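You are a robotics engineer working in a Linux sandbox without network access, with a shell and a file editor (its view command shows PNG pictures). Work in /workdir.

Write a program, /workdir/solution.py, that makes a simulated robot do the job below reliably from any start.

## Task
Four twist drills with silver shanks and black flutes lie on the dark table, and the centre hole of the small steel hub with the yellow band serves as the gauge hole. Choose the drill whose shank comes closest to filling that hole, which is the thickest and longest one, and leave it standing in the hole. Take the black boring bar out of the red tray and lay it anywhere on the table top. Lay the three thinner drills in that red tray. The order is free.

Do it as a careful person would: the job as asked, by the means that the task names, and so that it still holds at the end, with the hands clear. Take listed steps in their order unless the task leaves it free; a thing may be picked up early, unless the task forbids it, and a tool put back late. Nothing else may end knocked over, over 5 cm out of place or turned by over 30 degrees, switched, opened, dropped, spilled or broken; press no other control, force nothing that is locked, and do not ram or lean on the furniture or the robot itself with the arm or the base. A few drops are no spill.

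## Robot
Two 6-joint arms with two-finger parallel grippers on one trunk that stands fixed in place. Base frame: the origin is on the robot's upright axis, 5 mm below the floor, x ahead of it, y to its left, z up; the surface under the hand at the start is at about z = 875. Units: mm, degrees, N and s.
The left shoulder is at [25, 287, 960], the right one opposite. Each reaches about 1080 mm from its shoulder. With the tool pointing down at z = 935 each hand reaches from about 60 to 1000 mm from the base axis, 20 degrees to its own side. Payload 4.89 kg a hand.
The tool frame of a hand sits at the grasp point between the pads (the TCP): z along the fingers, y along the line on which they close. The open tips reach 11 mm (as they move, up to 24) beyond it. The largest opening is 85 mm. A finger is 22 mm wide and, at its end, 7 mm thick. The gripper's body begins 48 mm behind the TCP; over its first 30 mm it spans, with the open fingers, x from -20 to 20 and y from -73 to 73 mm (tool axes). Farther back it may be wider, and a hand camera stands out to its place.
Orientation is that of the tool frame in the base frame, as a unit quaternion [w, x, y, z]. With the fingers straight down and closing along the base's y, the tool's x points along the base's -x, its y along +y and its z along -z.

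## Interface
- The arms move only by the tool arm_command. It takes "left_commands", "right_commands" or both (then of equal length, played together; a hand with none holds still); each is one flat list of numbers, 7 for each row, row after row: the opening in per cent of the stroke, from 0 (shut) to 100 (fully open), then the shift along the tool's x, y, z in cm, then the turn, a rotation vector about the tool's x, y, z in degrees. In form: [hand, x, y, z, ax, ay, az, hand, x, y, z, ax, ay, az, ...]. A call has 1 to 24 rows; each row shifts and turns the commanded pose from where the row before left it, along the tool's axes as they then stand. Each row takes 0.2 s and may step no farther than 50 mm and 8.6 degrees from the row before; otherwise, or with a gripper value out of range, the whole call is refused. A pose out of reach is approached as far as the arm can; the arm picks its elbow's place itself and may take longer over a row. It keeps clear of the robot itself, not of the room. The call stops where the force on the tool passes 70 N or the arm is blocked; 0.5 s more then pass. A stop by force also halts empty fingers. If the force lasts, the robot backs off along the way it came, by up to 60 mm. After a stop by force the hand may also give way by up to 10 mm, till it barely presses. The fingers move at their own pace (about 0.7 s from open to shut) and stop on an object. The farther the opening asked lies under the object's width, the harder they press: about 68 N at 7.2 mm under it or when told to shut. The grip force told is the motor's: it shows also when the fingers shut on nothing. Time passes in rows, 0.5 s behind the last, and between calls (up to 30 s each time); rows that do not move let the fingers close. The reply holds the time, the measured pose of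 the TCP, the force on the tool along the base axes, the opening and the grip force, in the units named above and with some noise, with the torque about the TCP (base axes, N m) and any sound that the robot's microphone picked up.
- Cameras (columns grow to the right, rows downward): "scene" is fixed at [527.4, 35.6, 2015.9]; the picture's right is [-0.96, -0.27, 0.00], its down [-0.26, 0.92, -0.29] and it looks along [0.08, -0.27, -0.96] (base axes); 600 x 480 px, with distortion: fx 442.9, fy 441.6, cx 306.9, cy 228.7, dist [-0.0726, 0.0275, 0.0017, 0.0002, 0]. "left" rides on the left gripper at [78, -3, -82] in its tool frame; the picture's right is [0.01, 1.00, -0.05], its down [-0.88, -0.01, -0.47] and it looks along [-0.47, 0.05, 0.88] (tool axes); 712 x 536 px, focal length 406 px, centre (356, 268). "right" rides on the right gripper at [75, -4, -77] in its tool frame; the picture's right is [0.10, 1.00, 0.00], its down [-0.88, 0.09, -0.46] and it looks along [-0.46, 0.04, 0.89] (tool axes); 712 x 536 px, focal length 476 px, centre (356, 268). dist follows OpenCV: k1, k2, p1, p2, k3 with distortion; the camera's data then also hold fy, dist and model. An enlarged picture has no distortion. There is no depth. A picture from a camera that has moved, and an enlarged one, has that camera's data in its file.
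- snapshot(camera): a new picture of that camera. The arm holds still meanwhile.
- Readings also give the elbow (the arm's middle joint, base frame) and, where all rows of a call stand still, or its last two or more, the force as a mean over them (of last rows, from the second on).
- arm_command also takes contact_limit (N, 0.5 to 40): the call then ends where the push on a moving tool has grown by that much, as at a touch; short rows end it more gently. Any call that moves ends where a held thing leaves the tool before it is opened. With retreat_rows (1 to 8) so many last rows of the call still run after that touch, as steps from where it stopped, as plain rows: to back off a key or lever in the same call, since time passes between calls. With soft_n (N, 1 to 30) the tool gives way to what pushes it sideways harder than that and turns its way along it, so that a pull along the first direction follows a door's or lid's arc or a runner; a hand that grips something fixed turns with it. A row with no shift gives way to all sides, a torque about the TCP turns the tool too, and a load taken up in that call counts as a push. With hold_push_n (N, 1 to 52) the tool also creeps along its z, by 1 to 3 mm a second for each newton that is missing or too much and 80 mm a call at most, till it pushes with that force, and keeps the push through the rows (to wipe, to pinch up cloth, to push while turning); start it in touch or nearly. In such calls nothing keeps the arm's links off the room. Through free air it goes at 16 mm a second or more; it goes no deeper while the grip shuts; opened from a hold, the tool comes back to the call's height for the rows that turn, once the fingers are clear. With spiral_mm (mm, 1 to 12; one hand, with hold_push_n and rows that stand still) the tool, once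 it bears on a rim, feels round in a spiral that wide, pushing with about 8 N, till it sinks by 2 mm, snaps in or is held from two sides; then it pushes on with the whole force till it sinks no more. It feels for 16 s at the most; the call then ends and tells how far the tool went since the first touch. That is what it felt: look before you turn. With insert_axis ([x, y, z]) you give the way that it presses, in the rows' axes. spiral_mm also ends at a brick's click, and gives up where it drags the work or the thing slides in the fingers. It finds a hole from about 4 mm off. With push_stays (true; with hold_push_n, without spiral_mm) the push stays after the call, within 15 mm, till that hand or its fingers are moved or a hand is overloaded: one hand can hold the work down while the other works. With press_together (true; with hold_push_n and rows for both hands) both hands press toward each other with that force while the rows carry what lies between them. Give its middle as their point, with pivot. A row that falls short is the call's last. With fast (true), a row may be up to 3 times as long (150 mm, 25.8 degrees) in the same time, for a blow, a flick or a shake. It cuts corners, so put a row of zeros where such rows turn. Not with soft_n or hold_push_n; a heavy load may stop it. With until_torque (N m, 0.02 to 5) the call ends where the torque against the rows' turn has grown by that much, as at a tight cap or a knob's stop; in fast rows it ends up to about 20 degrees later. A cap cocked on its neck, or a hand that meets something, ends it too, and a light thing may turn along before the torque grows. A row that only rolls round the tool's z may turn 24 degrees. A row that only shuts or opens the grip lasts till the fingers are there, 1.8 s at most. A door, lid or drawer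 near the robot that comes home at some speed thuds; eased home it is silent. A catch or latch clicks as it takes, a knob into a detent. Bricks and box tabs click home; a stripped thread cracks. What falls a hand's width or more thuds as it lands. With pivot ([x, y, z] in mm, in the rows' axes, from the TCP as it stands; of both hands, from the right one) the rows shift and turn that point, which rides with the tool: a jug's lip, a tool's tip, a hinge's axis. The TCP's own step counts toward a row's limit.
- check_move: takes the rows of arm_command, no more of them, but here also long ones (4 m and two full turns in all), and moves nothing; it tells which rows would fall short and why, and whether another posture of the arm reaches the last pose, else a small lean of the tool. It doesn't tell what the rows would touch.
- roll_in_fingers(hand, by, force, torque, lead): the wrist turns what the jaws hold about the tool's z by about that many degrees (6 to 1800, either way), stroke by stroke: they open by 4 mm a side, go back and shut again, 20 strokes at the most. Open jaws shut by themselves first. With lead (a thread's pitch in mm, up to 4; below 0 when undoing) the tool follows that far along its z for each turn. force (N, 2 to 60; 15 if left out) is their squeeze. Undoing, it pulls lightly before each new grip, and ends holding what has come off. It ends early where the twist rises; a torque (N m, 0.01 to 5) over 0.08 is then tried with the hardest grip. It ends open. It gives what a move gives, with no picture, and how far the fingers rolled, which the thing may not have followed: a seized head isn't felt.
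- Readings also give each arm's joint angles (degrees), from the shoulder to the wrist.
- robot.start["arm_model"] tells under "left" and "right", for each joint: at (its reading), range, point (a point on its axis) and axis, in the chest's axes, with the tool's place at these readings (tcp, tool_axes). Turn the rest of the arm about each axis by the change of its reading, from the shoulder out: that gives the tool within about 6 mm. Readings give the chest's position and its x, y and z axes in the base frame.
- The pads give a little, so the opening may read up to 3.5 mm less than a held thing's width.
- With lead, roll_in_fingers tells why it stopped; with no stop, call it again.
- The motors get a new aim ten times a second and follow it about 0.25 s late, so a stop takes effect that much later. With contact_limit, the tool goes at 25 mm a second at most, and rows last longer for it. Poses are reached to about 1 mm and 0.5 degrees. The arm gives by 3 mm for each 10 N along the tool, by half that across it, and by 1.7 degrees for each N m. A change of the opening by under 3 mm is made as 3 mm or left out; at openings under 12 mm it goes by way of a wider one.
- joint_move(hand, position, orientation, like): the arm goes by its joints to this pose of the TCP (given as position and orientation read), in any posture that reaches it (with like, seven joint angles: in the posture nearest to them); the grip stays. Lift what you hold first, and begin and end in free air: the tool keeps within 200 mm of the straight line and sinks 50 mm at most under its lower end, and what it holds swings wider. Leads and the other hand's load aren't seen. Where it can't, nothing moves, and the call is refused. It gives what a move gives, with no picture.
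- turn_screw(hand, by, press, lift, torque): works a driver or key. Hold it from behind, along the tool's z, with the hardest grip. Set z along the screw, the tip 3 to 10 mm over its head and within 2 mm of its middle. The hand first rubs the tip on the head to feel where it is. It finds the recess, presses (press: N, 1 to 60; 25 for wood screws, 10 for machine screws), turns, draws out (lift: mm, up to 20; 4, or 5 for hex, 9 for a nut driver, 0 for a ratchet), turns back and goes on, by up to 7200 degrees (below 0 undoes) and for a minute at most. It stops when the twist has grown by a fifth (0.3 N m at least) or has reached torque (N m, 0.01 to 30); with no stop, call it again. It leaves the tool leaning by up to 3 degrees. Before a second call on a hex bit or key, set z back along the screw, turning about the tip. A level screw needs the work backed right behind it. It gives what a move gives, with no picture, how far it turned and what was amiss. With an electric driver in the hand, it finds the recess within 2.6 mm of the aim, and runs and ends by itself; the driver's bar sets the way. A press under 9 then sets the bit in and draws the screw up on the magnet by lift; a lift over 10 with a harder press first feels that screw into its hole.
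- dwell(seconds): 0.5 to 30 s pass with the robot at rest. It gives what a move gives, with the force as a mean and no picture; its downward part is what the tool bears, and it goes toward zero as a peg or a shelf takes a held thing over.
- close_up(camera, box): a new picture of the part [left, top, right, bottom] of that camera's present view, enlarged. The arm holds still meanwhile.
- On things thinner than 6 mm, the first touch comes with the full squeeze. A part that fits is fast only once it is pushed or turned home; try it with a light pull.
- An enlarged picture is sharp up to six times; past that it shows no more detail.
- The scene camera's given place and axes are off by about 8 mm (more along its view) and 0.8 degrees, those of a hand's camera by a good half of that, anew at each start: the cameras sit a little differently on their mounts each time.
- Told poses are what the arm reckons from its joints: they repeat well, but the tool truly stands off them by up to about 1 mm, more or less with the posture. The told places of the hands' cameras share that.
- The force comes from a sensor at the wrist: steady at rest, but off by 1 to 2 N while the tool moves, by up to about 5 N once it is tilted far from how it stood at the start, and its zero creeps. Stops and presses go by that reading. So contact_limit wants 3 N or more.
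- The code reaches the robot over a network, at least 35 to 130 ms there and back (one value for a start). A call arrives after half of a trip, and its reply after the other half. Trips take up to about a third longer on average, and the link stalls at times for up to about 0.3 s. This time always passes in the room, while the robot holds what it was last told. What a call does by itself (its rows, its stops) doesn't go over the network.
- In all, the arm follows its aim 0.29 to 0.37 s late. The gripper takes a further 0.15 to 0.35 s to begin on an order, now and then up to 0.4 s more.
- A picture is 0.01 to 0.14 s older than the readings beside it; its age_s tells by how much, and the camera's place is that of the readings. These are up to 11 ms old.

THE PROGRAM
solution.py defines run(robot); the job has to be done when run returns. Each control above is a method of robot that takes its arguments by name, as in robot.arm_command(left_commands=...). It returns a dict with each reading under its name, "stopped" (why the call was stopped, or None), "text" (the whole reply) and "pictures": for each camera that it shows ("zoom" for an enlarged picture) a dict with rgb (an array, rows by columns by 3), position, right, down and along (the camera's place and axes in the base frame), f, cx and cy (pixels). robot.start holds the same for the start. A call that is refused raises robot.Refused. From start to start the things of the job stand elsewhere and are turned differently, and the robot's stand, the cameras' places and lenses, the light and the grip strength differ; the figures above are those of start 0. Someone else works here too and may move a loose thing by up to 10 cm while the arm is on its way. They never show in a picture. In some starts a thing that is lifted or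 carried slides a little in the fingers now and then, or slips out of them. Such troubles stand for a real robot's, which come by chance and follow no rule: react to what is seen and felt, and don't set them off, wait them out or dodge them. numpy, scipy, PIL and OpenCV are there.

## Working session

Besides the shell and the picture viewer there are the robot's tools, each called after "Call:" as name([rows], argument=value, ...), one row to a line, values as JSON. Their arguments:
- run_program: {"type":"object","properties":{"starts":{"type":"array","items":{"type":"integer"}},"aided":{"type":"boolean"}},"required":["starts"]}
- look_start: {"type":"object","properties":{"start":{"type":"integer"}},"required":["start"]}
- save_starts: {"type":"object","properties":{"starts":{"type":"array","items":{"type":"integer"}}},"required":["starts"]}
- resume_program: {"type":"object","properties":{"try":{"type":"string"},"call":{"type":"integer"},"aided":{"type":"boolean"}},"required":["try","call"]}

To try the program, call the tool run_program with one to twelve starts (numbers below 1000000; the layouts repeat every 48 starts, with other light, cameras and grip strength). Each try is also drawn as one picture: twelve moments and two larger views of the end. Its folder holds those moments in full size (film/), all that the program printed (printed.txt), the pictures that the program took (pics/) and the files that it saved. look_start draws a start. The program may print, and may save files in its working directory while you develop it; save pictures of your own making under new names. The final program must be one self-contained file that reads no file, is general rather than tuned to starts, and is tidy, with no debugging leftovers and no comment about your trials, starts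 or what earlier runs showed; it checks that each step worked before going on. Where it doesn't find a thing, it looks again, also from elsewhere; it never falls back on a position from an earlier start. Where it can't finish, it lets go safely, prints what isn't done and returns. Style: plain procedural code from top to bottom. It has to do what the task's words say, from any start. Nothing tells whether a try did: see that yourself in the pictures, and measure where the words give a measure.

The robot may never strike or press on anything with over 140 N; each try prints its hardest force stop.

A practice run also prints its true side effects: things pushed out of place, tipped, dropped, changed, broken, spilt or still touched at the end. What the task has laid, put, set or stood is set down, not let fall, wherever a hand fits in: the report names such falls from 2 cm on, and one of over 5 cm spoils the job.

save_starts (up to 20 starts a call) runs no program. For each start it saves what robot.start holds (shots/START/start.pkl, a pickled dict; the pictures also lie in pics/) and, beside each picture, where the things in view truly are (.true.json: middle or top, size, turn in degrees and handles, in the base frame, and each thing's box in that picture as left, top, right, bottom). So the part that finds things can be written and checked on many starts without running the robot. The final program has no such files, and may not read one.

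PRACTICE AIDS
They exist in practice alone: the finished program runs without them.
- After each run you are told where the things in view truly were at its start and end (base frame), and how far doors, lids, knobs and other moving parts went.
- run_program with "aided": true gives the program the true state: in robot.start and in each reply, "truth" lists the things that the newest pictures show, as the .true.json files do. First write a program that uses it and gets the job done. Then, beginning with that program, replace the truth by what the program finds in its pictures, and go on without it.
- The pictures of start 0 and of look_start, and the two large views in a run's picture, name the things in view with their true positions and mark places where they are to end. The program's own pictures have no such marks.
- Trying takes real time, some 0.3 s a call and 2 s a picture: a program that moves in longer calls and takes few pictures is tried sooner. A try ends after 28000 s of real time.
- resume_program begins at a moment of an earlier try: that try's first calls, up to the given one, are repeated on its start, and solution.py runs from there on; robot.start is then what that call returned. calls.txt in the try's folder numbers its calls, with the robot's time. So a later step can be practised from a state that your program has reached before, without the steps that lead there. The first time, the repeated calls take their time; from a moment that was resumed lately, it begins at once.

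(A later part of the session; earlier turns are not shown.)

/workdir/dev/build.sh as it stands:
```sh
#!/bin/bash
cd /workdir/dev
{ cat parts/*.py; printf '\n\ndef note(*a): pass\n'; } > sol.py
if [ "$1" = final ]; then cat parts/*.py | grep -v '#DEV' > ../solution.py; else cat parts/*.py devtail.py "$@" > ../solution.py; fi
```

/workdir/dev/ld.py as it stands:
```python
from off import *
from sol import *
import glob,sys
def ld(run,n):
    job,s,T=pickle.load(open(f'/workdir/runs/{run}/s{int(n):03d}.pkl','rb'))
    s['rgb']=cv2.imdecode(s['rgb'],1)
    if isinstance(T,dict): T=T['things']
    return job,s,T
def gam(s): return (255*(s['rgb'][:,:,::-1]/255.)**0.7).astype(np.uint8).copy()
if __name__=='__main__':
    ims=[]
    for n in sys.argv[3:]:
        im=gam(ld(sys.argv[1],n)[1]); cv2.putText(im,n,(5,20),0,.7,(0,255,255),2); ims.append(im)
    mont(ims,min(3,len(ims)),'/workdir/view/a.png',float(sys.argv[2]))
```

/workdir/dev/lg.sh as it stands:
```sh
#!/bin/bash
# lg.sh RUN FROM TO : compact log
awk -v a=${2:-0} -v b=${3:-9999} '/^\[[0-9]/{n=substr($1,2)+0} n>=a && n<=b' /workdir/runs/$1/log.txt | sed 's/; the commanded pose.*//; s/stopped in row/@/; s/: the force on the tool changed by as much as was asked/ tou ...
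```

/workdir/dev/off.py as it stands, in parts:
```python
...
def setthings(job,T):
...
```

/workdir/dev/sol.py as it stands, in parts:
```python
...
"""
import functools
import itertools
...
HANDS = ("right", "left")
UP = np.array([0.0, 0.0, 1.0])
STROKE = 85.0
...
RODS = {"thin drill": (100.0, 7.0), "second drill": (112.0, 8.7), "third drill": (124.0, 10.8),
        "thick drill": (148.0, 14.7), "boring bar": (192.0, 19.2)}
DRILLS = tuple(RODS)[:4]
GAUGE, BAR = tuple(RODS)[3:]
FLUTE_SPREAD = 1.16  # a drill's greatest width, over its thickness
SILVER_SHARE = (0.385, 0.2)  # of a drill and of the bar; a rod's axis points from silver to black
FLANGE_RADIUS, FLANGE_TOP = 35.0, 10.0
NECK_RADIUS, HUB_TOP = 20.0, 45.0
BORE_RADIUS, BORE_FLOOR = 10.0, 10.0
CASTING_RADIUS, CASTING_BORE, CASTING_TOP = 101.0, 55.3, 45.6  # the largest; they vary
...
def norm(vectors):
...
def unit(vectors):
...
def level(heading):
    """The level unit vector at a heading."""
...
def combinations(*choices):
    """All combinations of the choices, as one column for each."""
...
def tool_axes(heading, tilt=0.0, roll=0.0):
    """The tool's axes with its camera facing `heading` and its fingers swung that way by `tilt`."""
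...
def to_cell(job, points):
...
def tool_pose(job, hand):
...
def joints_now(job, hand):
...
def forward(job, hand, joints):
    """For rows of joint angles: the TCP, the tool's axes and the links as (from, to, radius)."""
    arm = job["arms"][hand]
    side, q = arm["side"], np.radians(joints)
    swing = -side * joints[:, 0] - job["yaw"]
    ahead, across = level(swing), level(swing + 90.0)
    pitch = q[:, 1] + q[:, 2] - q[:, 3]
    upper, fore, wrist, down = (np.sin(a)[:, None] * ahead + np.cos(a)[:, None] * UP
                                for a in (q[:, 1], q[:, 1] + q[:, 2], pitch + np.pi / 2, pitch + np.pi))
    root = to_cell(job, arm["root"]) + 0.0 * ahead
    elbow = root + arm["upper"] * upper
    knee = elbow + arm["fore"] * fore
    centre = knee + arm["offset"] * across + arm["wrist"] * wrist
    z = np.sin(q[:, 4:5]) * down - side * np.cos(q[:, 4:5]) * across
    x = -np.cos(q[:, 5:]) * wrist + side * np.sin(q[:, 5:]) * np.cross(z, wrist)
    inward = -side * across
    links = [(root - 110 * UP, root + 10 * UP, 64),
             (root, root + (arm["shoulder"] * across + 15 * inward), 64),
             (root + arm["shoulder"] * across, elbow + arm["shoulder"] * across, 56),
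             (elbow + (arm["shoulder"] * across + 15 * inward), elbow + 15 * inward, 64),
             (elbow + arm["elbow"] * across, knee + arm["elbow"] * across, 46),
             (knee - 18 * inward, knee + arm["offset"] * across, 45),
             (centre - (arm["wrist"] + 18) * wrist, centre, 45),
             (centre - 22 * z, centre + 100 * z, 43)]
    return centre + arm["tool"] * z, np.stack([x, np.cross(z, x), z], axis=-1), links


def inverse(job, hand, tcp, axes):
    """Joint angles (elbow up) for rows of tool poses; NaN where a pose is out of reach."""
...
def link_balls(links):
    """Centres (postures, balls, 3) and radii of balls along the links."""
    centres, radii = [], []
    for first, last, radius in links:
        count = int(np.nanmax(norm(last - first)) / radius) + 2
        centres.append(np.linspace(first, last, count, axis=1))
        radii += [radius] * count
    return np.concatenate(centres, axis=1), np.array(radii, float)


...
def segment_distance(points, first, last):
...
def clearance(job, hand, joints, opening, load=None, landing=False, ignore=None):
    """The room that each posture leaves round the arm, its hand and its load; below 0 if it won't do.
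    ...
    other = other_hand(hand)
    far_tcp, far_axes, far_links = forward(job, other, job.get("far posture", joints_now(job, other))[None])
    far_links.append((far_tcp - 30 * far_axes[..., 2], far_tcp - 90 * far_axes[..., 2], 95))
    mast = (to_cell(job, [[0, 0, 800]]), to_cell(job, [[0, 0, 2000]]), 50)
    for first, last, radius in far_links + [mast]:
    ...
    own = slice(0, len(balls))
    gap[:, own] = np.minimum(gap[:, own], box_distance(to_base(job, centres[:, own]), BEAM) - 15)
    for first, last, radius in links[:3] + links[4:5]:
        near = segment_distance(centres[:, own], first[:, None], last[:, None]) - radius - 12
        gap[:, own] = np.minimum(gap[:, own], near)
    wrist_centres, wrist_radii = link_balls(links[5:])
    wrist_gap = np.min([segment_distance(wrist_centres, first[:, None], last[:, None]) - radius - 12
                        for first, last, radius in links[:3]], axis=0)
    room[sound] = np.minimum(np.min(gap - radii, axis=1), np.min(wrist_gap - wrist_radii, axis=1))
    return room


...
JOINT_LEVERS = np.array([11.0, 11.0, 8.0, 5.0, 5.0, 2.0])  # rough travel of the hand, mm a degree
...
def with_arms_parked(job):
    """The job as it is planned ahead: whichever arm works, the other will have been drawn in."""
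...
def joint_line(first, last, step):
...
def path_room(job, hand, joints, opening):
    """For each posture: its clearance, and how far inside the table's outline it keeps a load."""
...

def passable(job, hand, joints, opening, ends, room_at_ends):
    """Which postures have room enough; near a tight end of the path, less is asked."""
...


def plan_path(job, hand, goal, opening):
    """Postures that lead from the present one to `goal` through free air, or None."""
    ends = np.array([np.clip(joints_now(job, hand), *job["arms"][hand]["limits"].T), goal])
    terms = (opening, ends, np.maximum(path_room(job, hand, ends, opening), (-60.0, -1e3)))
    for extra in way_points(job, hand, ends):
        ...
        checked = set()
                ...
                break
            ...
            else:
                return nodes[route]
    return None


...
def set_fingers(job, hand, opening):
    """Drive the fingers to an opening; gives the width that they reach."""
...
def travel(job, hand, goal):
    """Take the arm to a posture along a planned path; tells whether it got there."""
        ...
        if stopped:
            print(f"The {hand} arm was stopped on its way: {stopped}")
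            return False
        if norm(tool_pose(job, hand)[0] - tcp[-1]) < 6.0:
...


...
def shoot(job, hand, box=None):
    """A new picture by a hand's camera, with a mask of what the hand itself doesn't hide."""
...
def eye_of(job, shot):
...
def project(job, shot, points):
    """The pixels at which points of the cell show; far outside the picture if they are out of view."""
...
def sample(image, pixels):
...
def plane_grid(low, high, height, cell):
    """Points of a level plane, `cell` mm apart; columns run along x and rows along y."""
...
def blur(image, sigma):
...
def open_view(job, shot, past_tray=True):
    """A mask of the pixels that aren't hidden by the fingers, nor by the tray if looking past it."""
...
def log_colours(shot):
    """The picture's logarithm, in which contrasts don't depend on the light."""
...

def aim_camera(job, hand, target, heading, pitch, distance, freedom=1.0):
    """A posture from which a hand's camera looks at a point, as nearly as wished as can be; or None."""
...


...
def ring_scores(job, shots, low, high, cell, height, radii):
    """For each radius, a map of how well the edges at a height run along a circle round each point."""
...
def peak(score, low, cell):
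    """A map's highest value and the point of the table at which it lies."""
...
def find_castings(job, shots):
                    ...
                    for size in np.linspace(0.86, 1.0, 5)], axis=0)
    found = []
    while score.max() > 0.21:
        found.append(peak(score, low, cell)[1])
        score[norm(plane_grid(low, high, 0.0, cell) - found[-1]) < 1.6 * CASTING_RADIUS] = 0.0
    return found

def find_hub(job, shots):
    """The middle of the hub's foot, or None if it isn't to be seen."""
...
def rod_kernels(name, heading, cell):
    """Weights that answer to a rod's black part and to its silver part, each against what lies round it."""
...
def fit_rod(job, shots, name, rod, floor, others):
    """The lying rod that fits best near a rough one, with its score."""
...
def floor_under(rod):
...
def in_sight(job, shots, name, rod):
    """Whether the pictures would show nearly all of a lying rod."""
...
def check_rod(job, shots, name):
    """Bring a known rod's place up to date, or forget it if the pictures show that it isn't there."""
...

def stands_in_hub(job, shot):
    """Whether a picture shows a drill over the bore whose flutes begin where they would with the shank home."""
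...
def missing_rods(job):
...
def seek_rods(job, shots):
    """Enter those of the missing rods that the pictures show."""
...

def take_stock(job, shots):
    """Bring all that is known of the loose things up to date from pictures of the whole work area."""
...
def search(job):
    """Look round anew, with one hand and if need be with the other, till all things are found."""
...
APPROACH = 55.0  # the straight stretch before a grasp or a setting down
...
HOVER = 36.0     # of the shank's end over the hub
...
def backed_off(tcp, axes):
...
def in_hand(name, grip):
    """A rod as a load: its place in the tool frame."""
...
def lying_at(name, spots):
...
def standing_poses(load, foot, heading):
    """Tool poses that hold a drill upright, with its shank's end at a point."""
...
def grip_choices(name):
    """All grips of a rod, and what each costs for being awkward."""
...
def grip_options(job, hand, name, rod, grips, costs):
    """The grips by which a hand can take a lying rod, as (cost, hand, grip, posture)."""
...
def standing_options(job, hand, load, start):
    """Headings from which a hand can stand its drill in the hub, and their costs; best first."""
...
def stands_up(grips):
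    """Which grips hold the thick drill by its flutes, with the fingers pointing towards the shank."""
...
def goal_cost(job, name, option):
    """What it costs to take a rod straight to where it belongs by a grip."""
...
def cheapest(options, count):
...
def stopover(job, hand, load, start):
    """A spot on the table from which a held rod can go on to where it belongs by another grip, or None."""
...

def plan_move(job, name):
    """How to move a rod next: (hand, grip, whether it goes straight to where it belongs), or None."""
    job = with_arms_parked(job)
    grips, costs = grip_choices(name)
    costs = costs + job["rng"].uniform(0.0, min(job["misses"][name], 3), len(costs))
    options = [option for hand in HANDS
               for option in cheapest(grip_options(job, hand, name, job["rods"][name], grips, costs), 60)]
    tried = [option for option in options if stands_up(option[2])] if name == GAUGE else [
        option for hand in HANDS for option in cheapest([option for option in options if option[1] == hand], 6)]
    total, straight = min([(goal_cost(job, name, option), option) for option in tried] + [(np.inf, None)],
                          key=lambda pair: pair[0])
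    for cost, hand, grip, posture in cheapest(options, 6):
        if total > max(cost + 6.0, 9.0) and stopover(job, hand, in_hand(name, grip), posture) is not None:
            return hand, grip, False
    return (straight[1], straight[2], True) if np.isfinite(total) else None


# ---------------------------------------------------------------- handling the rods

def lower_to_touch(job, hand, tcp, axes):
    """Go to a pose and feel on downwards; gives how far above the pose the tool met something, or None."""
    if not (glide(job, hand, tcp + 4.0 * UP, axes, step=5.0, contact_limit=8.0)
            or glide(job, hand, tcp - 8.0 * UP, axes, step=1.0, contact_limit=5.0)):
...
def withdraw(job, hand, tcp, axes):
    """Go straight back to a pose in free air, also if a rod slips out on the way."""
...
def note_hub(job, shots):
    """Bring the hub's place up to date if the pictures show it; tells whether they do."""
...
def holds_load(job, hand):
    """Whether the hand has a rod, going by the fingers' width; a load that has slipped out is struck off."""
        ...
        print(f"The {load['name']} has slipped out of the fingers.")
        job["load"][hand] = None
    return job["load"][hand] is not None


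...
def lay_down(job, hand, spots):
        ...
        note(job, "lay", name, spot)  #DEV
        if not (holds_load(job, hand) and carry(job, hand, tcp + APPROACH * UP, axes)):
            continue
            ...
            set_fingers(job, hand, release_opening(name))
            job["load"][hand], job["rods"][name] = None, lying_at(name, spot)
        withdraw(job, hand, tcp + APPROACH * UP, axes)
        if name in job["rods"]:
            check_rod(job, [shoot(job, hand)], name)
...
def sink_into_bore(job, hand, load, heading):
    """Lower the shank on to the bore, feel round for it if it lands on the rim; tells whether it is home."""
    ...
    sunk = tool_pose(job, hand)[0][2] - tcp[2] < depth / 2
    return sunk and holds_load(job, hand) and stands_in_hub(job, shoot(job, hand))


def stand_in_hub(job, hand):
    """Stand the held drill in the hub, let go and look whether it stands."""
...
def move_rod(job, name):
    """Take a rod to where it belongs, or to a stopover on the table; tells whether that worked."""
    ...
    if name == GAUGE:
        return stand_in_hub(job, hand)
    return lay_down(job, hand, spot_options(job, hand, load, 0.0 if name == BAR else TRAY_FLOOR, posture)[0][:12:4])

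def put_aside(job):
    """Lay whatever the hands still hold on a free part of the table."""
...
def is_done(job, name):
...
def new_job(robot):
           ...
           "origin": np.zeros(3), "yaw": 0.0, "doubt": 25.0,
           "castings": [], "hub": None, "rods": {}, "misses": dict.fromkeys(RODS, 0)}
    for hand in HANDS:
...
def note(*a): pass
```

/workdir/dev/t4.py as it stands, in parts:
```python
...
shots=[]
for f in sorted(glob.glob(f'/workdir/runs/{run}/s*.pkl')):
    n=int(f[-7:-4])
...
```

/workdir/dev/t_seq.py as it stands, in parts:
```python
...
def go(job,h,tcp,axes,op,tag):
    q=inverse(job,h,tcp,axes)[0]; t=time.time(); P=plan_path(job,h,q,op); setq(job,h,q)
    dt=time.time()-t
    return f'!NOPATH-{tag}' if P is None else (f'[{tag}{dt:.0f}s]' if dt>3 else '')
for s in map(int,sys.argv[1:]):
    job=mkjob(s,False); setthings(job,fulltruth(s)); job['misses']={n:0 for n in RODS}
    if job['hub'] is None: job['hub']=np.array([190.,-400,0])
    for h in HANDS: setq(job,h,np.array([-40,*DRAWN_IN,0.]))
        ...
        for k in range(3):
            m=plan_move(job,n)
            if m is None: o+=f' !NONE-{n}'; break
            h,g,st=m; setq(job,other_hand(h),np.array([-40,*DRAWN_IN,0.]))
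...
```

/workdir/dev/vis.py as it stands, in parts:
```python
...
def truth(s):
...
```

```bash
cd /workdir/dev && cat > mkcal.py <<'EOF'
# make cal/<start>.pkl (job, survey shots, truth) from run folders
from ld import *
import os
for run in sys.argv[1:]:
    fs=sorted(glob.glob(f'/workdir/runs/{run}/s*.pkl')); shots=[]; TT=[]
    for f in fs:
        j,s,T=ld(run,f[-7:-4])
        if j['rods']: break
        shots.append(s)
        for t in T or []:
            if 'centre' in t and not any(norm(np.subtract(x['centre'],t['centre']))<4 for x in TT): TT.append(t)
    j.update(castings=[],hub=None,rods={},T=TT or None)
    pickle.dump((j,shots),open(f"cal/{run.split('start')[1]}.pkl",'wb'))
EOF
python3 mkcal.py 009_start0 009_start1 011_start2 011_start3 011_start4 011_start5
cat > t_round.py <<'EOF'
from off import *
from sol import *
import glob
for f in sorted(glob.glob('cal/*.pkl')):
    s=int(f[4:-4]); job,shots=pickle.load(open(f,'rb')); ref=dict(job,castings=[],rods={},hub=None); setthings(ref,job.get('T') or truth(s))
    low, high, cell = (-240, -560), (760, 100), 3.0
    S=np.array([ring_scores(job, shots, low, high, cell, size * CASTING_TOP,(size * CASTING_RADIUS, size * CASTING_BORE)) for size in np.linspace(0.86, 1.0, 5)])
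    G=plane_grid(low, high, 0.0, cell); out=[]
    for sc in (S.mean(axis=1).max(axis=0),np.sqrt(S.clip(0).prod(axis=1)).max(axis=0)):
        tr=[]
        for r in ref['castings']:
            tr.append(f"{sc[norm(G-r)<12].max():.2f}@{r[0]:.0f}"); sc[norm(G-r)<160]=0
        b,c=peak(sc,low,cell); out.append(f"{tr} false {b:.2f} x{c[0]:.0f} dh{norm(c-ref['hub']) if ref['hub'] is not None else -1:.0f}")
    print(s,*out)
EOF
python3 t_round.py
```

```text
0 ['0.57@313', '0.00@560'] false 0.19 x144 dh14 ['0.57@313', '0.00@560'] false 0.17 x144 dh14
1 ['0.48@349', '0.01@560'] false 0.14 x135 dh27 ['0.47@349', '0.00@560'] false 0.13 x9 dh270
109 [] false 0.56 x321 dh421 [] false 0.56 x321 dh421
12 [] false 0.54 x324 dh237 [] false 0.53 x324 dh237
13 [] false 0.52 x327 dh428 [] false 0.52 x327 dh428
139 ['0.43@314'] false 0.15 x-54 dh292 ['0.42@314'] false 0.13 x-48 dh286
14 ['0.47@351'] false 0.14 x606 dh734 ['0.47@351'] false 0.13 x612 dh741
18 [] false 0.32 x384 dh576 [] false 0.31 x384 dh575
2 ['0.51@294', '0.11@531'] false 0.14 x33 dh7 ['0.51@294', '0.10@531'] false 0.13 x33 dh5
22 [] false 0.37 x363 dh215 [] false 0.37 x363 dh215
27 [] false 0.26 x387 dh383 [] false 0.26 x387 dh383
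29 [] false 0.31 x426 dh-1 [] false 0.29 x423 dh-1
3 ['0.39@403'] false 0.13 x96 dh12 ['0.38@403'] false 0.12 x93 dh22
33 [] false 0.49 x321 dh451 [] false 0.49 x321 dh452
4 ['0.53@332'] false 0.22 x120 dh21 ['0.53@332'] false 0.18 x120 dh21
42 [] false 0.53 x273 dh400 [] false 0.53 x273 dh400
43 ['0.48@316'] false 0.15 x-45 dh287 ['0.48@316'] false 0.14 x-45 dh287
46 ['0.47@356'] false 0.15 x-57 dh199 ['0.47@356'] false 0.14 x-57 dh199
5 ['0.59@346', '0.05@586'] false 0.13 x-129 dh306 ['0.58@346', '0.02@586'] false 0.12 x-87 dh281
```

```bash
cd /workdir/dev && W=180 ./lg.sh 009_start0 25 60 | grep -E "bori|left the tool" | head -12; cat > t5.py <<'EOF'
from ld import *
import sol
for sh in (0.2,0.24,0.27):
  sol.SILVER_SHARE=(0.385,sh); rod_kernels.cache_clear(); out=[]
  for run in ['009_start1','011_start2','011_start3','011_start4','011_start5']:
    for f in sorted(glob.glob(f'/workdir/runs/{run}/s*.pkl'))[12:22]:
        job,s,T=ld(run,f[-7:-4])
        ref=dict(job,castings=[],rods={},hub=None); setthings(ref,[t for t in T if 'centre' in t])
        if BAR in job['rods'] and BAR in ref['rods'] and job['reading'][s['camera']+'_gripper_width']<70 and in_sight(job,[s],BAR,ref['rods'][BAR]):
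            r=ref['rods'][BAR]; del job['rods'][BAR]; g=fit_rod(job,[s],BAR,r,floor_under(r),job['rods'].items())
            d=g['centre']-r['centre']; out.append(f"{d@r['axis']:.0f}/{np.cross(d,r['axis'])[2]:.0f}/{g['score']:.2f}")
  for f in sorted(glob.glob('cal/*.pkl'))[:10]:
    s=int(f[4:-4]); job,shots=pickle.load(open(f,'rb')); ref=dict(job,castings=[],rods={},hub=None); setthings(ref,job.get('T') or truth(s))
    if BAR in ref['rods']:
        r=ref['rods'][BAR]; g=fit_rod(job,shots,BAR,r,85.,[]); d=g['centre']-r['centre']; out.append(f"S{d@r['axis']:.0f}/{np.cross(d,r['axis'])[2]:.0f}/{g['score']:.2f}")
  print(sh,*out)
EOF
python3 t5.py
```

```text
[25] 47.3 seek ('boring bar',) 85.0 [[0.76]
[25] 47.3 stock [([ 309., -308., 0.])] [ 156. -370.5 0. ] {'boring bar': {'centre': ([-78. , 2. , 94.6]), 'axis': ([-1. , 0.03, 0. ]), 'score': (0.76385856)}, 'second drill': {'cen
[25] 47.3 plan boring bar ('left', ([ 11.52, 180. , 15. , 12. ]), True)
[28] 73.9 shot left bori198[-80. -0. 95.]y-2t0 twis124[-172. -169. 5.]y-71t0 twis112[ -97. -122. 4.]y72t0 twis100[ -15. -124. 3.]y-73t0 twis148[ 58. -175. 7.]y-88t0 red 414[-0. 1. 
[28] 73.9 check boring bar {'centre': ([-70.14, -2.28, 94.6 ]), 'axis': ([-1. , 0.09, 0. ]), 'score': (0.58014625)} {'centre': ([-78. , 2. , 94.6]), 'axis': ([-1. , 0.03, 0. ]), 's
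[33] 82.9 width boring bar [ 11.52 180. 15. 12. ] 19.6
[35] 85.8 lay boring bar [ -60. -410. 0. 180.]
[36] 89.7 left 20 [ -70.28 -364.02 93.18] F [1.4, -0.2, 0.4] w 0.0 @ 17 : the held thing left the tool
[36] 89.7 lay boring bar [-105. -330. 0. 60.]
[36] 89.7 lay boring bar [-105. -290. 0. 60.]
[39] 94.8 shot left bori198[ -56. -299. 10.]y7t0 twis124[-172. -169. 5.]y-71t0 twis112[ -97. -122. 4.]y72t0 twis100[ -15. -124. 3.]y-73t0 twis148[ 58. -175. 7.]y-88t0 leak70[ 158. 
[41] 98.0 shot left bori198[ -56. -299. 10.]y7t0 twis124[-172. -169. 5.]y-71t0 twis112[ -97. -122. 4.]y72t0 twis100[ -15. -124. 3.]y-73t0 twis148[ 58. -175. 7.]y-88t0 red 414[-0. 1
0.2 -9/-2/0.65 -9/-2/0.75 -13/3/0.56 -13/-0/0.87 -13/3/0.58 -13/0/0.64 -9/3/0.61 -9/-0/0.96 -6/0/0.70 -6/-1/0.75 S-2/2/0.77 S-1/3/0.80 S-3/1/0.68 S-0/4/0.81 S-62/-21/0.00 S-3/4/0.74 S-2/3/0.77 S1/4/0.80 S-2/4/0.75 S-3/2/0.74
0.24 -6/-3/0.56 -17/-2/0.77 -21/3/0.54 -19/1/0.83 -22/3/0.54 -20/-1/0.65 -17/2/0.54 -13/0/0.88 -11/0/0.62 -13/-1/0.78 S-6/2/0.67 S-8/2/0.68 S-9/0/0.57 S-1/4/0.69 S-70/-22/0.00 S-7/3/0.65 S-4/3/0.66 S-6/4/0.73 S1/4/0.64 S1/5/0.64
0.27 -5/4/0.55 -22/-2/0.79 -27/3/0.53 -25/1/0.75 -28/3/0.53 -25/-1/0.60 -23/2/0.53 -11/0/0.78 -4/-2/0.57 -18/-1/0.79 S-3/1/0.61 S-1/3/0.64 S-1/1/0.54 S-1/2/0.66 S-76/-21/0.00 S-5/1/0.58 S-1/3/0.62 S-11/3/0.66 S1/4/0.61 S1/5/0.61
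```

```bash
cd /workdir/dev && cat > ed.py <<'EOF'
def rep(f,a,b):
    p='/workdir/dev/parts/'+[x for x in __import__('os').listdir('/workdir/dev/parts') if x.startswith(str(f))][0]
    s=open(p).read(); assert s.count(a)==1,(f,s.count(a),a); open(p,'w').write(s.replace(a,b))
def repfn(f,name,b):
    import re
    p='/workdir/dev/parts/'+[x for x in __import__('os').listdir('/workdir/dev/parts') if x.startswith(str(f))][0]
    s=open(p).read(); i=s.index('def '+name+'('); j=s.index('\n\n\n',i)
    open(p,'w').write(s[:i]+b.strip('\n')+s[j:] if b else s[:i]+s[j+3:])
EOF
cat > e1.py <<'EOF'
from ed import *
rep(10,"SILVER_SHARE = (0.385, 0.2) ","SILVER_SHARE = (0.385, 0.16) ")
rep(20,'knee + arm["elbow"] * across, 46),','knee + arm["elbow"] * across, 67),')
rep(20,'elbow + arm["shoulder"] * across, 56),','elbow + arm["shoulder"] * across, 72),')
rep(20,'count = int(np.nanmax(norm(last - first)) / radius) + 2','count = int(np.nanmax(norm(last - first)) / 45.0) + 2')
rep(20,'''    for first, last, radius in links[:3] + links[4:5]:
        near = segment_distance(centres[:, own], first[:, None], last[:, None]) - radius - 12
        gap[:, own] = np.minimum(gap[:, own], near)
    wrist_centres, wrist_radii = link_balls(links[5:])
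    wrist_gap = np.min([segment_distance(wrist_centres, first[:, None], last[:, None]) - radius - 12
                        for first, last, radius in links[:3]], axis=0)
''','''    berths = list(zip(links[:3] + links[4:5], (76, 76, 68, 58)))
    for (first, last, _), berth in berths:
        gap[:, own] = np.minimum(gap[:, own], segment_distance(centres[:, own], first[:, None], last[:, None]) - berth)
    wrist_centres, wrist_radii = link_balls(links[5:])
    wrist_gap = np.min([segment_distance(wrist_centres, first[:, None], last[:, None]) - berth
                        for (first, last, _), berth in berths[:3]], axis=0)
''')
repfn(40,'aim_camera','''
def aim_camera(job, hand, target, heading, pitch, distance, aside=0.0):
    """A posture from which a hand's camera looks at (or beside) a point, as nearly as wished as can be; or None."""
    wishes = np.column_stack(combinations((0, -70, 70, -140, 140), (0, -70, 70, -140), np.arange(-180, 180, 30),
                                          (0, -15, 15, 30), (0, -60)))
    cost = np.abs(wishes) @ (1 / 40, 1 / 40, 1 / 30, 1 / 15, 1 / 60) + aside * norm(wishes[:, :2])
    eye, along = job["eye"][hand]
    for batch in np.array_split(wishes[np.argsort(cost)], 16):
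        axes = tool_axes(heading + batch[:, 2], pitch + batch[:, 3] + np.degrees(np.arcsin(along[0])))
        sight = eye + (distance + batch[:, 4:]) * along + (0.0, aside, 0.0)
        tcp = target + batch[:, :3] * (1, 1, 0) - np.einsum("nij,nj->ni", axes, sight)
        joints = inverse(job, hand, tcp, axes)
        free = clearance(job, hand, joints, STROKE, job["load"][hand]) > 20.0
        if free.any():
            return joints[free.argmax()]
    return None
''')
rep(50,'''    found = []
    while score.max() > 0.21:
        found.append(peak(score, low, cell)[1])
        score[norm(plane_grid(low, high, 0.0, cell) - found[-1]) < 1.6 * CASTING_RADIUS] = 0.0
''','''    grid, found = plane_grid(low, high, 0.0, cell), []
    if job["hub"] is not None:
        score[norm(grid - job["hub"]) < CASTING_RADIUS] = 0.0
    while score.max() > 0.21:
        found.append(peak(score, low, cell)[1])
        score[norm(grid - found[-1]) < 1.6 * CASTING_RADIUS] = 0.0
''')
EOF
python3 e1.py; ./build.sh; cat > t6.py <<'EOF'
from ld import *
def upright_strip(job, shot, heights, ahead):
    towards = unit((eye_of(job, shot)[0] - job["hub"]) * (1, 1, 0))
    row = job["hub"] + ahead * towards + np.outer(np.arange(-30, 31), np.cross(UP, towards))
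    return project(job, shot, row + heights[:, None, None] * UP)
def flutes(job,shot):
    heights=np.arange(72.,150.,2.)
    px=upright_strip(job,shot,heights,0.)
    strip=cv2.blur(sample(log_colours(shot),px).mean(axis=2),(5,1))
    seen=sample(open_view(job,shot,past_tray=False),px)[:,12:-12].min(axis=1)>0.99
    sc=[]
    for lean in np.linspace(-0.1,0.1,11):
        c=30+np.round(lean*heights).astype(int); r=np.arange(len(c))
        sc.append(np.clip((np.minimum(strip[r,c-13],strip[r,c+13])-strip[r,c])/0.65,-1,1)[seen].sum()/len(c))
    return max(sc),seen.mean()
def yellow(job,shot):
    r,g,b=sample(log_colours(shot),upright_strip(job,shot,np.arange(22.,37.),NECK_RADIUS-1))[:,20:-20].mean(axis=(0,1))
    return min(r,g)-b
for run in ['010_start1','011_start2','011_start3','011_start4','011_start5']:
    P=[];N=[];Y=[]
    for f in sorted(glob.glob(f'/workdir/runs/{run}/s*.pkl')):
        job,s,T=ld(run,f[-7:-4])
        if job['hub'] is None or not T: continue
        st=any(t['name']=='twist drill' and t['foot_top_z'][1]-t['foot_top_z'][0]>120 for t in T)
        sc,seen=flutes(job,s)
        if st: P.append(f"{f[-7:-4]}{'H' if any(job['load'].values()) else ''}:{sc:.2f}/{seen:.1f}/y{yellow(job,s):.1f}")
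        else: N.append(round(float(sc),2))
        j2=dict(job,hub=job['hub']+(70,0,0)); Y.append(round(float(yellow(j2,s)),1))
    print(run,*P,sorted(N)[-5:],sorted(Y)[-3:])
EOF
python3 t6.py
```

```text
010_start1 002H:0.05/0.1/y2.0 004H:0.74/0.7/y2.0 006H:0.93/1.0/y1.9 008H:0.90/1.0/y1.9 [] [0.1, 0.1, 0.1]
011_start2 122H:0.30/0.8/y1.3 127H:0.05/0.1/y1.3 130:0.94/1.0/y1.4 [0.0, 0.0, 0.0, 0.0, 0.0] [0.0, 0.0, 0.1]
011_start3 158H:0.27/0.8/y0.0 195H:0.11/0.7/y1.9 198H:0.12/0.5/y2.0 200H:0.08/0.1/y2.0 203:0.85/1.0/y2.0 [0.0, 0.0, 0.0, 0.0, 0.0] [0.1, 0.2, 0.2]
011_start4 118H:0.28/0.8/y0.0 154H:0.22/0.8/y0.6 159H:0.10/0.1/y1.7 162:1.00/1.0/y1.7 165:0.00/0.0/y0.0 167:0.83/1.0/y1.7 169:0.00/0.0/y0.0 171:0.00/0.0/y0.0 173:0.97/1.0/y1.7 175:0.97/1.0/y1.6 178:0.00/0.0/y1.8 180:0.92/1.0/y1.8 182:0.00/0.0/y1.7 184:0.00/0.0/y0.4 186:0.99/1.0/y1.7 188:0.71/0.7/y1.6 190:0.00/0.0/y0.0 192:0.92/1.0/y1.8 194:0.00/0.0/y0.2 196:0.00/0.0/y0.0 198:1.00/1.0/y1.7 200:0.74/0.7/y1.6 203:0.00/0.0/y0.5 205:0.64/0.8/y1.7 207:0.00/0.0/y0.0 209:0.00/0.0/y0.0 211:0.67/0.8/y1.7 213:0.26/0.3/y1.5 [0.0, 0.0, 0.0, 0.0, 0.0] [0.2, 0.2, 0.2]
011_start5 165H:0.09/0.8/y1.3 168H:0.20/0.5/y1.6 170H:0.10/0.1/y1.6 173:0.97/1.0/y1.5 [0.0, 0.0, 0.0, 0.08, 0.11] [0.1, 0.1, 0.2]
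```

```bash
cd /workdir/dev && cat > e2.py <<'EOF'
from ed import *
repfn(55,'stands_in_hub','''
def upright_strip(job, shot, heights, half_width, ahead):
    """The pixels of an upright strip that faces the camera, so far ahead of the hub's axis."""
    towards = unit((eye_of(job, shot)[0] - job["hub"]) * (1, 1, 0))
    row = job["hub"] + ahead * towards + np.outer(np.arange(-half_width, half_width + 1), np.cross(UP, towards))
    return project(job, shot, row + heights[:, None, None] * UP)


def shank_is_home(job, shot):
    """Whether a picture shows the hub's yellow band, a short piece of silver shank over it, and then flutes."""
    joint = BORE_FLOOR + SILVER_SHARE[0] * RODS[GAUGE][0]
    band, shank, flutes = (sample(log_colours(shot), upright_strip(job, shot, np.arange(low, low + 13.0), 4, ahead))
                           for low, ahead in ((BAND_BOTTOM, NECK_RADIUS), (HUB_TOP + 2, 6.0), (joint + 7, 6.0)))
    red, green, blue = band.mean(axis=(0, 1))
    note(job, "home", min(red, green) - blue, shank.mean() - flutes.min(axis=1).mean())  #DEV
    return min(red, green) - blue > 0.5 and shank.mean() - flutes.min(axis=1).mean() > 0.8


def stands_in_hub(job, shot):
    """Whether a picture shows black flutes standing free over the bore, upright or leaning a little."""
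    heights = np.arange(72.0, 150.0, 2.0)
    pixels = upright_strip(job, shot, heights, 30, 0.0)
    strip = cv2.blur(sample(log_colours(shot), pixels).mean(axis=2), (5, 1))
    seen = sample(open_view(job, shot, past_tray=False), pixels)[:, 12:-12].min(axis=1) > 0.99
    columns = 30 + np.round(np.outer(np.linspace(-0.1, 0.1, 11), heights)).astype(int)
    left, middle, right = (strip[np.arange(len(heights)), columns + aside] for aside in (-13, 0, 13))
    darker = np.clip((np.minimum(left, right) - middle) / 0.65, -1.0, 1.0)
    note(job, "standing", np.mean(darker * seen, axis=1).max())  #DEV
    return np.mean(darker * seen, axis=1).max() > 0.5
''')
rep(10,"NECK_RADIUS, HUB_TOP = 20.0, 45.0","NECK_RADIUS, BAND_BOTTOM, HUB_TOP = 20.0, 23.0, 45.0")
repfn(55,'take_stock','''
def note_standing(job, shots):
    """Enter the thick drill as standing in the hub if one of the pictures shows it there."""
    if GAUGE not in job["rods"] and job["hub"] is not None and any(stands_in_hub(job, shot) for shot in shots):
        job["rods"][GAUGE] = {"centre": job["hub"] + (BORE_FLOOR + RODS[GAUGE][0] / 2) * UP, "axis": UP}


def take_stock(job, shots):
    """Bring all that is known of the loose things up to date from pictures of the whole work area."""
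    job["hub"] = find_hub(job, shots)
    job["castings"] = find_castings(job, shots) or job["castings"]
    for name in [name for name, rod in job["rods"].items() if rod["axis"][2] == 0.0]:
        check_rod(job, shots, name)
    note_standing(job, shots)
    seek_rods(job, shots)
    note(job, "stock", job["castings"], job["hub"], job["rods"])  #DEV
''')
rep(70,"holds_load(job, hand) and stands_in_hub(job, shoot(job, hand))","holds_load(job, hand) and shank_is_home(job, shoot(job, hand))")
repfn(70,'stand_in_hub','''
def look_at_hub(job, hand):
    """Look past the held drill whether the hub is still there; tells whether it was seen."""
    headings = standing_options(job, hand, job["load"][hand], joints_now(job, hand))[0]
    for heading, distance in zip(headings[::3], (220.0, 320.0)):
        posture = aim_camera(job, hand, job["hub"], heading, 35.0, distance, aside=0.25 * distance)
        if posture is not None and carry(job, hand, posture) and note_hub(job, [shoot(job, hand)]):
            return True
    return False


def stand_in_hub(job, hand):
    """Stand the held drill in the hub, let go and look whether it stands."""
    load = job["load"][hand]
    for heading in standing_options(job, hand, load, joints_now(job, hand))[0][:7:3]:
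        hover, axes = standing_poses(load, job["hub"] + (HUB_TOP + HOVER) * UP, heading)
        note(job, "hub", job["hub"], heading, load["grip"])  #DEV
        if not carry(job, hand, inverse(job, hand, hover, axes)[0]):
            continue
        shoot(job, hand)  #DEV
        if not sink_into_bore(job, hand, load, heading):
            withdraw(job, hand, np.append(tool_pose(job, hand)[0][:2], hover[2]), axes)
            return False
        set_fingers(job, hand, 50.0)
        job["load"][hand] = None
        withdraw(job, hand, backed_off(*tool_pose(job, hand)) - 25.0 * level(heading), axes)
        note_standing(job, [shoot(job, hand)])
        return GAUGE in job["rods"]
    return False
''')
repfn(70,'carry','''
def carry(job, hand, posture):
    return holds_load(job, hand) and travel(job, hand, posture) & holds_load(job, hand)
''')
rep(70,"if not (holds_load(job, hand) and carry(job, hand, tcp + APPROACH * UP, axes)):","if not carry(job, hand, inverse(job, hand, tcp + APPROACH * UP, axes)[0]):")
rep(70,"        return stand_in_hub(job, hand)\n","        return look_at_hub(job, hand) and stand_in_hub(job, hand)\n")
rep(70,'''            job["load"][hand], job["rods"][name] = None, lying_at(name, spot)
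''','''            job["load"][hand], job["rods"][name] = None, lying_at(name, spot)
            job["fallen"].discard(name)
''')
rep(70,'''        job["load"][hand] = None
    return job["load"][hand] is not None''','''        job["load"][hand] = None
        job["fallen"].add(load["name"])
    return job["load"][hand] is not None''')
repfn(70,'work','''
def needs_work(job, name):
    """A rod that has merely fallen into its place is taken up again and laid properly."""
    return (not is_done(job, name) or name in job["fallen"] - {GAUGE}) and job["misses"][name] < 8


def work(job):
    """Move the rods one by one, the bar first and the thick drill last, looking again after any mishap."""
    for _ in range(40):
        waiting = [name for name in (BAR,) + DRILLS if needs_work(job, name)]
        if not waiting:
            return
        name = min(waiting, key=lambda name: (name == GAUGE, job["misses"][name] // 3))
        if missing_rods(job) or job["hub"] is None:
            search(job)
        if name not in job["rods"] or name == GAUGE and job["hub"] is None:
            job["misses"][name] += 3
        elif needs_work(job, name) and not move_rod(job, name):
            job["misses"][name] += 1
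            put_aside(job)
''')
rep(70,'"rods": {}, "misses"','"rods": {}, "fallen": set(), "misses"')
rep(60,'uniform(0.0, min(job["misses"][name], 3), len(costs))','uniform(0.0, 0.6 * job["misses"][name], len(costs))')
rep(30,'''            print(f"The {hand} arm was stopped on its way: {stopped}")
''','''            print(f"The {hand} arm was {stopped.split(';')[0]}.")
''')
EOF
python3 e2.py; ./build.sh; (python3 t_seq.py $(seq 0 23) > /tmp/a1.txt 2>&1 &  python3 t_seq.py $(seq 24 47) > /tmp/a2.txt 2>&1; wait); cat /tmp/a1.txt /tmp/a2.txt | grep -E '!|>|s\]|Error' | cut -c1-260; cat /tmp/a1.txt /tmp/a2.txt | wc -l
```

```text
2: bori:l[12,180,15,12] thin:l[-22,180,30,0] seco:l[27,180,30,0] thir:r[-27,180,-15,0] thic:r[12,180,-15,0]> thic:r[12,0,-50,0]@60 4
12: bori:l[12,180,15,12] thin:l[24,0,-30,0] seco:l[-25,180,-30,0] thir:l[-27,0,15,0] thic:r[-30,180,-60,-25]> thic:r[12,0,-30,0]@-180 5
13: bori:l[12,180,0,0] thin:l[5,0,-30,0] seco:l[-47,0,-30,0] thir:l[-27,0,40,25] thic:l[12,0,-40,0]!NOPATH-b@45 7
17: bori:l[12,180,30,12] thin:l[-22,0,-40,0] seco:l[6,0,-40,0] thir:l[-27,0,15,0] thic:l[12,0,15,0]> thic:r[12,0,-40,0]@-180 4
18: bori:l[12,180,15,12] thin:l[38,180,40,0] seco:l[6,180,30,0] thir:l[50,180,15,0]!NOPATH-b thic:l[12,0,-40,0]@75 6
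22: bori:r[12,180,-15,-12] thin:r[24,0,-40,0] seco:r[27,180,30,0] thir:r[-27,180,-15,0] thic:r[12,0,30,0]> thic:r[12,0,-30,0]@120 6
24: bori:r[12,180,-15,0] thin:r[24,180,30,0] seco:r[6,180,30,0] thir:r[-27,180,-15,0] thic:r[30,0,-40,25]> thic:r[12,0,-40,0]@-15 6
25: bori:l[12,180,15,12] thin:l[5,180,30,0] seco:l[-25,180,30,0] thir:l[-27,180,15,0] thic:l[12,180,0,0]> thic:l[12,0,-30,0]@165 5
27: bori:l[12,180,30,12] thin:l[-22,180,40,-50] seco:l[-25,0,0,0] !NONE-third drill thic:r[12,0,15,0]> thic:l[12,0,-30,0]@-45 21
39: bori:r[12,180,-15,0] thin:r[-22,0,-15,0] seco:r[-25,180,15,0] thir:r[-27,0,15,0] thic:r[12,0,15,0]> thic:r[12,0,-40,0]@-60 6
43: bori:r[12,0,15,0]!NOPATH-b thin:r[38,0,-50,0]!NOPATH-a seco:r[44,0,-40,0] thir:r[-27,180,-15,0] thic:r[12,180,-15,0]> thic:l[12,0,-30,0]@-45 6
46: bori:l[12,180,15,12] thin:l[5,180,-50,50] seco:l[6,0,-30,0] thir:l[-27,180,-30,0] thic:l[12,0,-50,0][b3s]@60 7
48
```

```bash
cd /workdir/dev && cat > t7.py <<'EOF'
import sys
src=open('t_seq.py').read().replace("    dt=time.time()-t\n","""    dt=time.time()-t
    if P is None:
        ends=np.array([q0,q]); print(tag,h,ends.round(),forward(job,h,ends)[0].round(),path_room(job,h,ends,op).round(), 'root',to_cell(job,job['arms'][h]['root']).round(),job['hub'],job['castings']); L=joint_line(q0,q,60); print(path_room(job,h,L,op).T.round())
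        pickle.dump((job,h,q0,q,op),open(f'/tmp/np{s}{tag}.pkl','wb'))
""").replace("t=time.time(); P=","t=time.time(); q0=joints_now(job,h); P=").replace("o+=f' !NONE-{n}';","o+=f' !NONE-{n}'; print(job['rods'],job['hub'],[to_cell(job,job['arms'][h]['root']) for h in HANDS]); pickle.dump((job,n),open('/tmp/none.pkl','wb'));")
exec(src)
EOF
python3 t7.py 13 18 43 27
```

```text
b left [[   8.   11.  124.  152.  127. -117.]
 [  33.  -23.  138.  124.  139.   78.]] [[ 107. -306.   75.]
 [-111. -356.  175.]] [[ 48. 185.]
 [ 33. 125.]] root [-393. -205.   88.] [ -96.92 -342.71    0.  ] []
[[ 48.  50.  27.   9.  -1.   1.  13.  32.  36.  29.  30.  33.]
 [185. 174. 164. 156. 148. 142. 138. 134. 132. 130. 130. 125.]]
13: bori:l[12,180,0,0] thin:l[5,0,-30,0] seco:l[-47,0,-30,0] thir:l[-27,0,40,25] thic:l[12,0,-40,0]!NOPATH-b@45 7
b left [[ 14.   3. 120. 137.  96.  21.]
 [  3.  12.  96. 118.  79. -46.]] [[-221. -136.   86.]
 [-154.  -26.  167.]] [[ 11.  30.]
 [ 36. 122.]] root [-698. -341.   88.] [-185.12 -206.14    0.  ] []
[[ 11.  -4.  -5.  -5.   2.  21.  36.]
 [ 30.  51.  70.  87. 101. 113. 122.]]
18: bori:l[12,180,15,12] thin:l[38,180,40,0] seco:l[6,180,30,0] thir:l[50,180,15,0]!NOPATH-b thic:l[12,0,-40,0]@75 6
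b right [[  -9.   17.   85.   99.   75. -100.]
 [ -60.  -20.  139.  133.   97.   27.]] [[ -73.   -0.  171.]
 [ 262. -370.   82.]] [[ 13. 101.]
 [ 13. 104.]] root [  -1. -626.   86.] [ -42.59 -268.3     0.  ] [array([ 314.63, -100.82,    0.  ])]
[[ 13.  29.  34.  28.  21.  14.   5.  -2.   6.  26.  23.  20.  18.  16.  14.  13.]
 [101. 115. 132. 152. 174. 197. 222. 248. 275. 272. 244. 215. 187. 159. 131. 104.]]
a right [[-60. -20. 139. 133.  97.  27.]
 [-24.   9. 146. 197.  62. 153.]] [[ 262. -370.   82.]
 [ -17. -109.   66.]] [[  13. 1000.]
 [  23. 1000.]] root [  -1. -626.   86.] [ -42.59 -268.3     0.  ] [array([ 314.63, -100.82,    0.  ])]
[[  13.   14.   15.   17.   19.   21.   24.   27.   30.   32.   27.   27.   23.]
 [1000. 1000. 1000. 1000. 1000. 1000. 1000. 1000. 1000. 1000. 1000. 1000. 1000.]]
43: bori:r[12,0,15,0]!NOPATH-b thin:r[38,0,-50,0]!NOPATH-a seco:r[44,0,-40,0] thir:r[-27,180,-15,0] thic:r[12,180,-15,0]> thic:l[12,0,-30,0]@-45 6
{'third drill': {'centre': array([-137.86, -278.3 ,    5.4 ]), 'axis': array([ 0.79, -0.62,  0.  ])}, 'thick drill': {'centre': array([ 133.72, -148.87,    7.35]), 'axis': array([-0.03,  1.  ,  0.  ])}, 'boring bar': {'centre': array([ 210. , -410. ,    9.6]), 'axis': array([-1.,  0.,  0.])}, 'thin drill': {'centre': array([-25. , -12. ,  88.5]), 'axis': array([-1.,  0.,  0.])}, 'second drill': {'centre': array([-125.  ,    2.  ,   89.35]), 'axis': array([0.77, 0.64, 0.  ])}} [   7.5  -309.74    0.  ] [array([-185.94, -940.68,   80.  ]), array([-809.74, -378.13,   80.  ])]
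27: bori:l[12,180,30,12] thin:l[-22,180,40,-50] seco:l[-25,0,0,0] !NONE-third drill thic:r[12,0,15,0]> thic:l[12,0,-30,0]@-45 22
```

```bash
cd /workdir/dev && cat > e3.py <<'EOF'
from ed import *
repfn(20,'passable','''
def passable(job, hand, joints, opening, ends, room_at_ends, care):
    """Which postures have room enough; near a tight end of the path, less is asked."""
    away = norm((joints[:, None] - ends) * JOINT_LEVERS)
    eased = np.min(room_at_ends - (1.5, 12.0) + 0.06 * care * away[..., None], axis=1)
    return np.all(path_room(job, hand, joints, opening) >= np.minimum(eased, (18.0 * care, 70.0 * care)), axis=1)
''')
rep(20,'''def plan_path(job, hand, goal, opening):
    """Postures that lead from the present one to `goal` through free air, or None."""''','''def plan_path(job, hand, goal, opening, care=1.0):
    """Postures that lead from the present one to `goal` through free air, if need be with less room; or None."""''')
rep(20,"(-60.0, -1e3)))","(-60.0, -1e3)), care)")
rep(20,'''                return nodes[route]
    return None''','''                return nodes[route]
    return plan_path(job, hand, goal, opening, care - 0.33) if care > 0.5 else None''')
repfn(60,'plan_move','''
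def plan_move(job, name):
    """How to move a rod next: (hand, grip, whether it goes straight to where it belongs), or None."""
    job = with_arms_parked(job)
    grips, costs = grip_choices(name)
    costs = costs + job["rng"].uniform(0.0, 0.6 * job["misses"][name], len(costs))
    options = cheapest([option for hand in HANDS
                        for option in grip_options(job, hand, name, job["rods"][name], grips, costs)], 400)
    total, plan, failures = np.inf, None, collections.Counter()
    for option in options:
        cost, hand, grip, _ = option
        if cost + 0.8 < total and failures[hand, grip[1], grip[2]] < 2 and (name != GAUGE or stands_up(grip)):
            cost = goal_cost(job, name, option)
            if cost < total:
                total, plan = cost, (hand, grip, True)
            else:
                failures[hand, grip[1], grip[2]] += 1
    for cost, hand, grip, posture in options[:6]:
        if total > max(cost + 6.0, 9.0) and stopover(job, hand, in_hand(name, grip), posture) is not None:
            return hand, grip, False
    return plan
''')
rep(10,"import functools","import collections\nimport functools")
EOF
python3 e3.py; ./build.sh; (python3 t_seq.py $(seq 0 23) > /tmp/a1.txt 2>&1 &  python3 t_seq.py $(seq 24 47) > /tmp/a2.txt 2>&1; wait); cat /tmp/a1.txt /tmp/a2.txt | grep -E '!|>|s\]|Error|50\]' | cut -c1-260; cat /tmp/a1.txt /tmp/a2.txt | wc -l
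```

```text
2: bori:l[12,180,15,12] thin:l[-22,180,30,0] seco:l[27,180,30,0] thir:l[-27,180,30,0] thic:l[12,180,-15,0]> thic:l[12,0,-50,0]@75 6
12: bori:l[12,180,15,12] thin:l[38,0,-15,0] seco:l[-25,0,30,0] thir:l[-27,0,30,0] thic:r[-30,180,-60,-25]> thic:r[12,0,-30,0]@-180 4
13: bori:l[12,180,0,0] thin:l[5,0,-30,0] seco:l[-47,0,-30,0] thir:l[-27,0,40,25] thic:l[12,0,-50,0][b3s]@45 7
17: bori:l[12,180,30,12] thin:l[-22,0,-40,0] seco:l[6,0,-40,0] thir:l[-27,0,15,0] thic:l[12,0,15,0]> thic:r[12,0,-40,0]@-180 5
22: bori:l[12,180,30,12] thin:l[38,0,-30,0] seco:r[27,180,30,0] thir:r[-27,180,-15,0] thic:r[12,0,30,0]> thic:r[12,0,-30,0]@120 5
24: bori:r[12,180,-15,0] thin:r[24,180,30,0] seco:r[6,180,30,0] thir:r[-27,180,-15,0] thic:r[30,0,-40,25]> thic:r[12,0,-40,0]@-15 8
25: bori:l[12,180,15,12] thin:l[5,180,30,0] seco:l[6,180,30,0] thir:l[-27,180,15,0] thic:l[12,180,0,0]> thic:l[12,0,-30,0]@165 4
27: bori:l[12,180,30,12] thin:r[5,0,-50,-25] seco:r[-25,0,30,0] thir:r[-27,180,-30,0] thic:r[12,0,15,0]> thic:r[12,0,-30,0]@-45 4
31: bori:l[12,180,15,12] thin:l[-22,180,-15,0] seco:r[-25,0,-50,-50] thir:r[-27,180,-15,0] thic:r[12,0,-40,0]@60 5
43: bori:r[12,0,15,0] thin:r[38,0,-50,0] seco:r[44,0,-40,0] thir:r[-27,180,-15,0] thic:r[12,180,-15,0]> thic:r[12,0,-30,0]@-15 7
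46: bori:l[12,180,15,12] thin:l[5,180,-50,50] seco:l[6,0,-30,0] thir:l[-27,180,-30,0] thic:l[12,0,-50,0][b3s]@60 7
48
```

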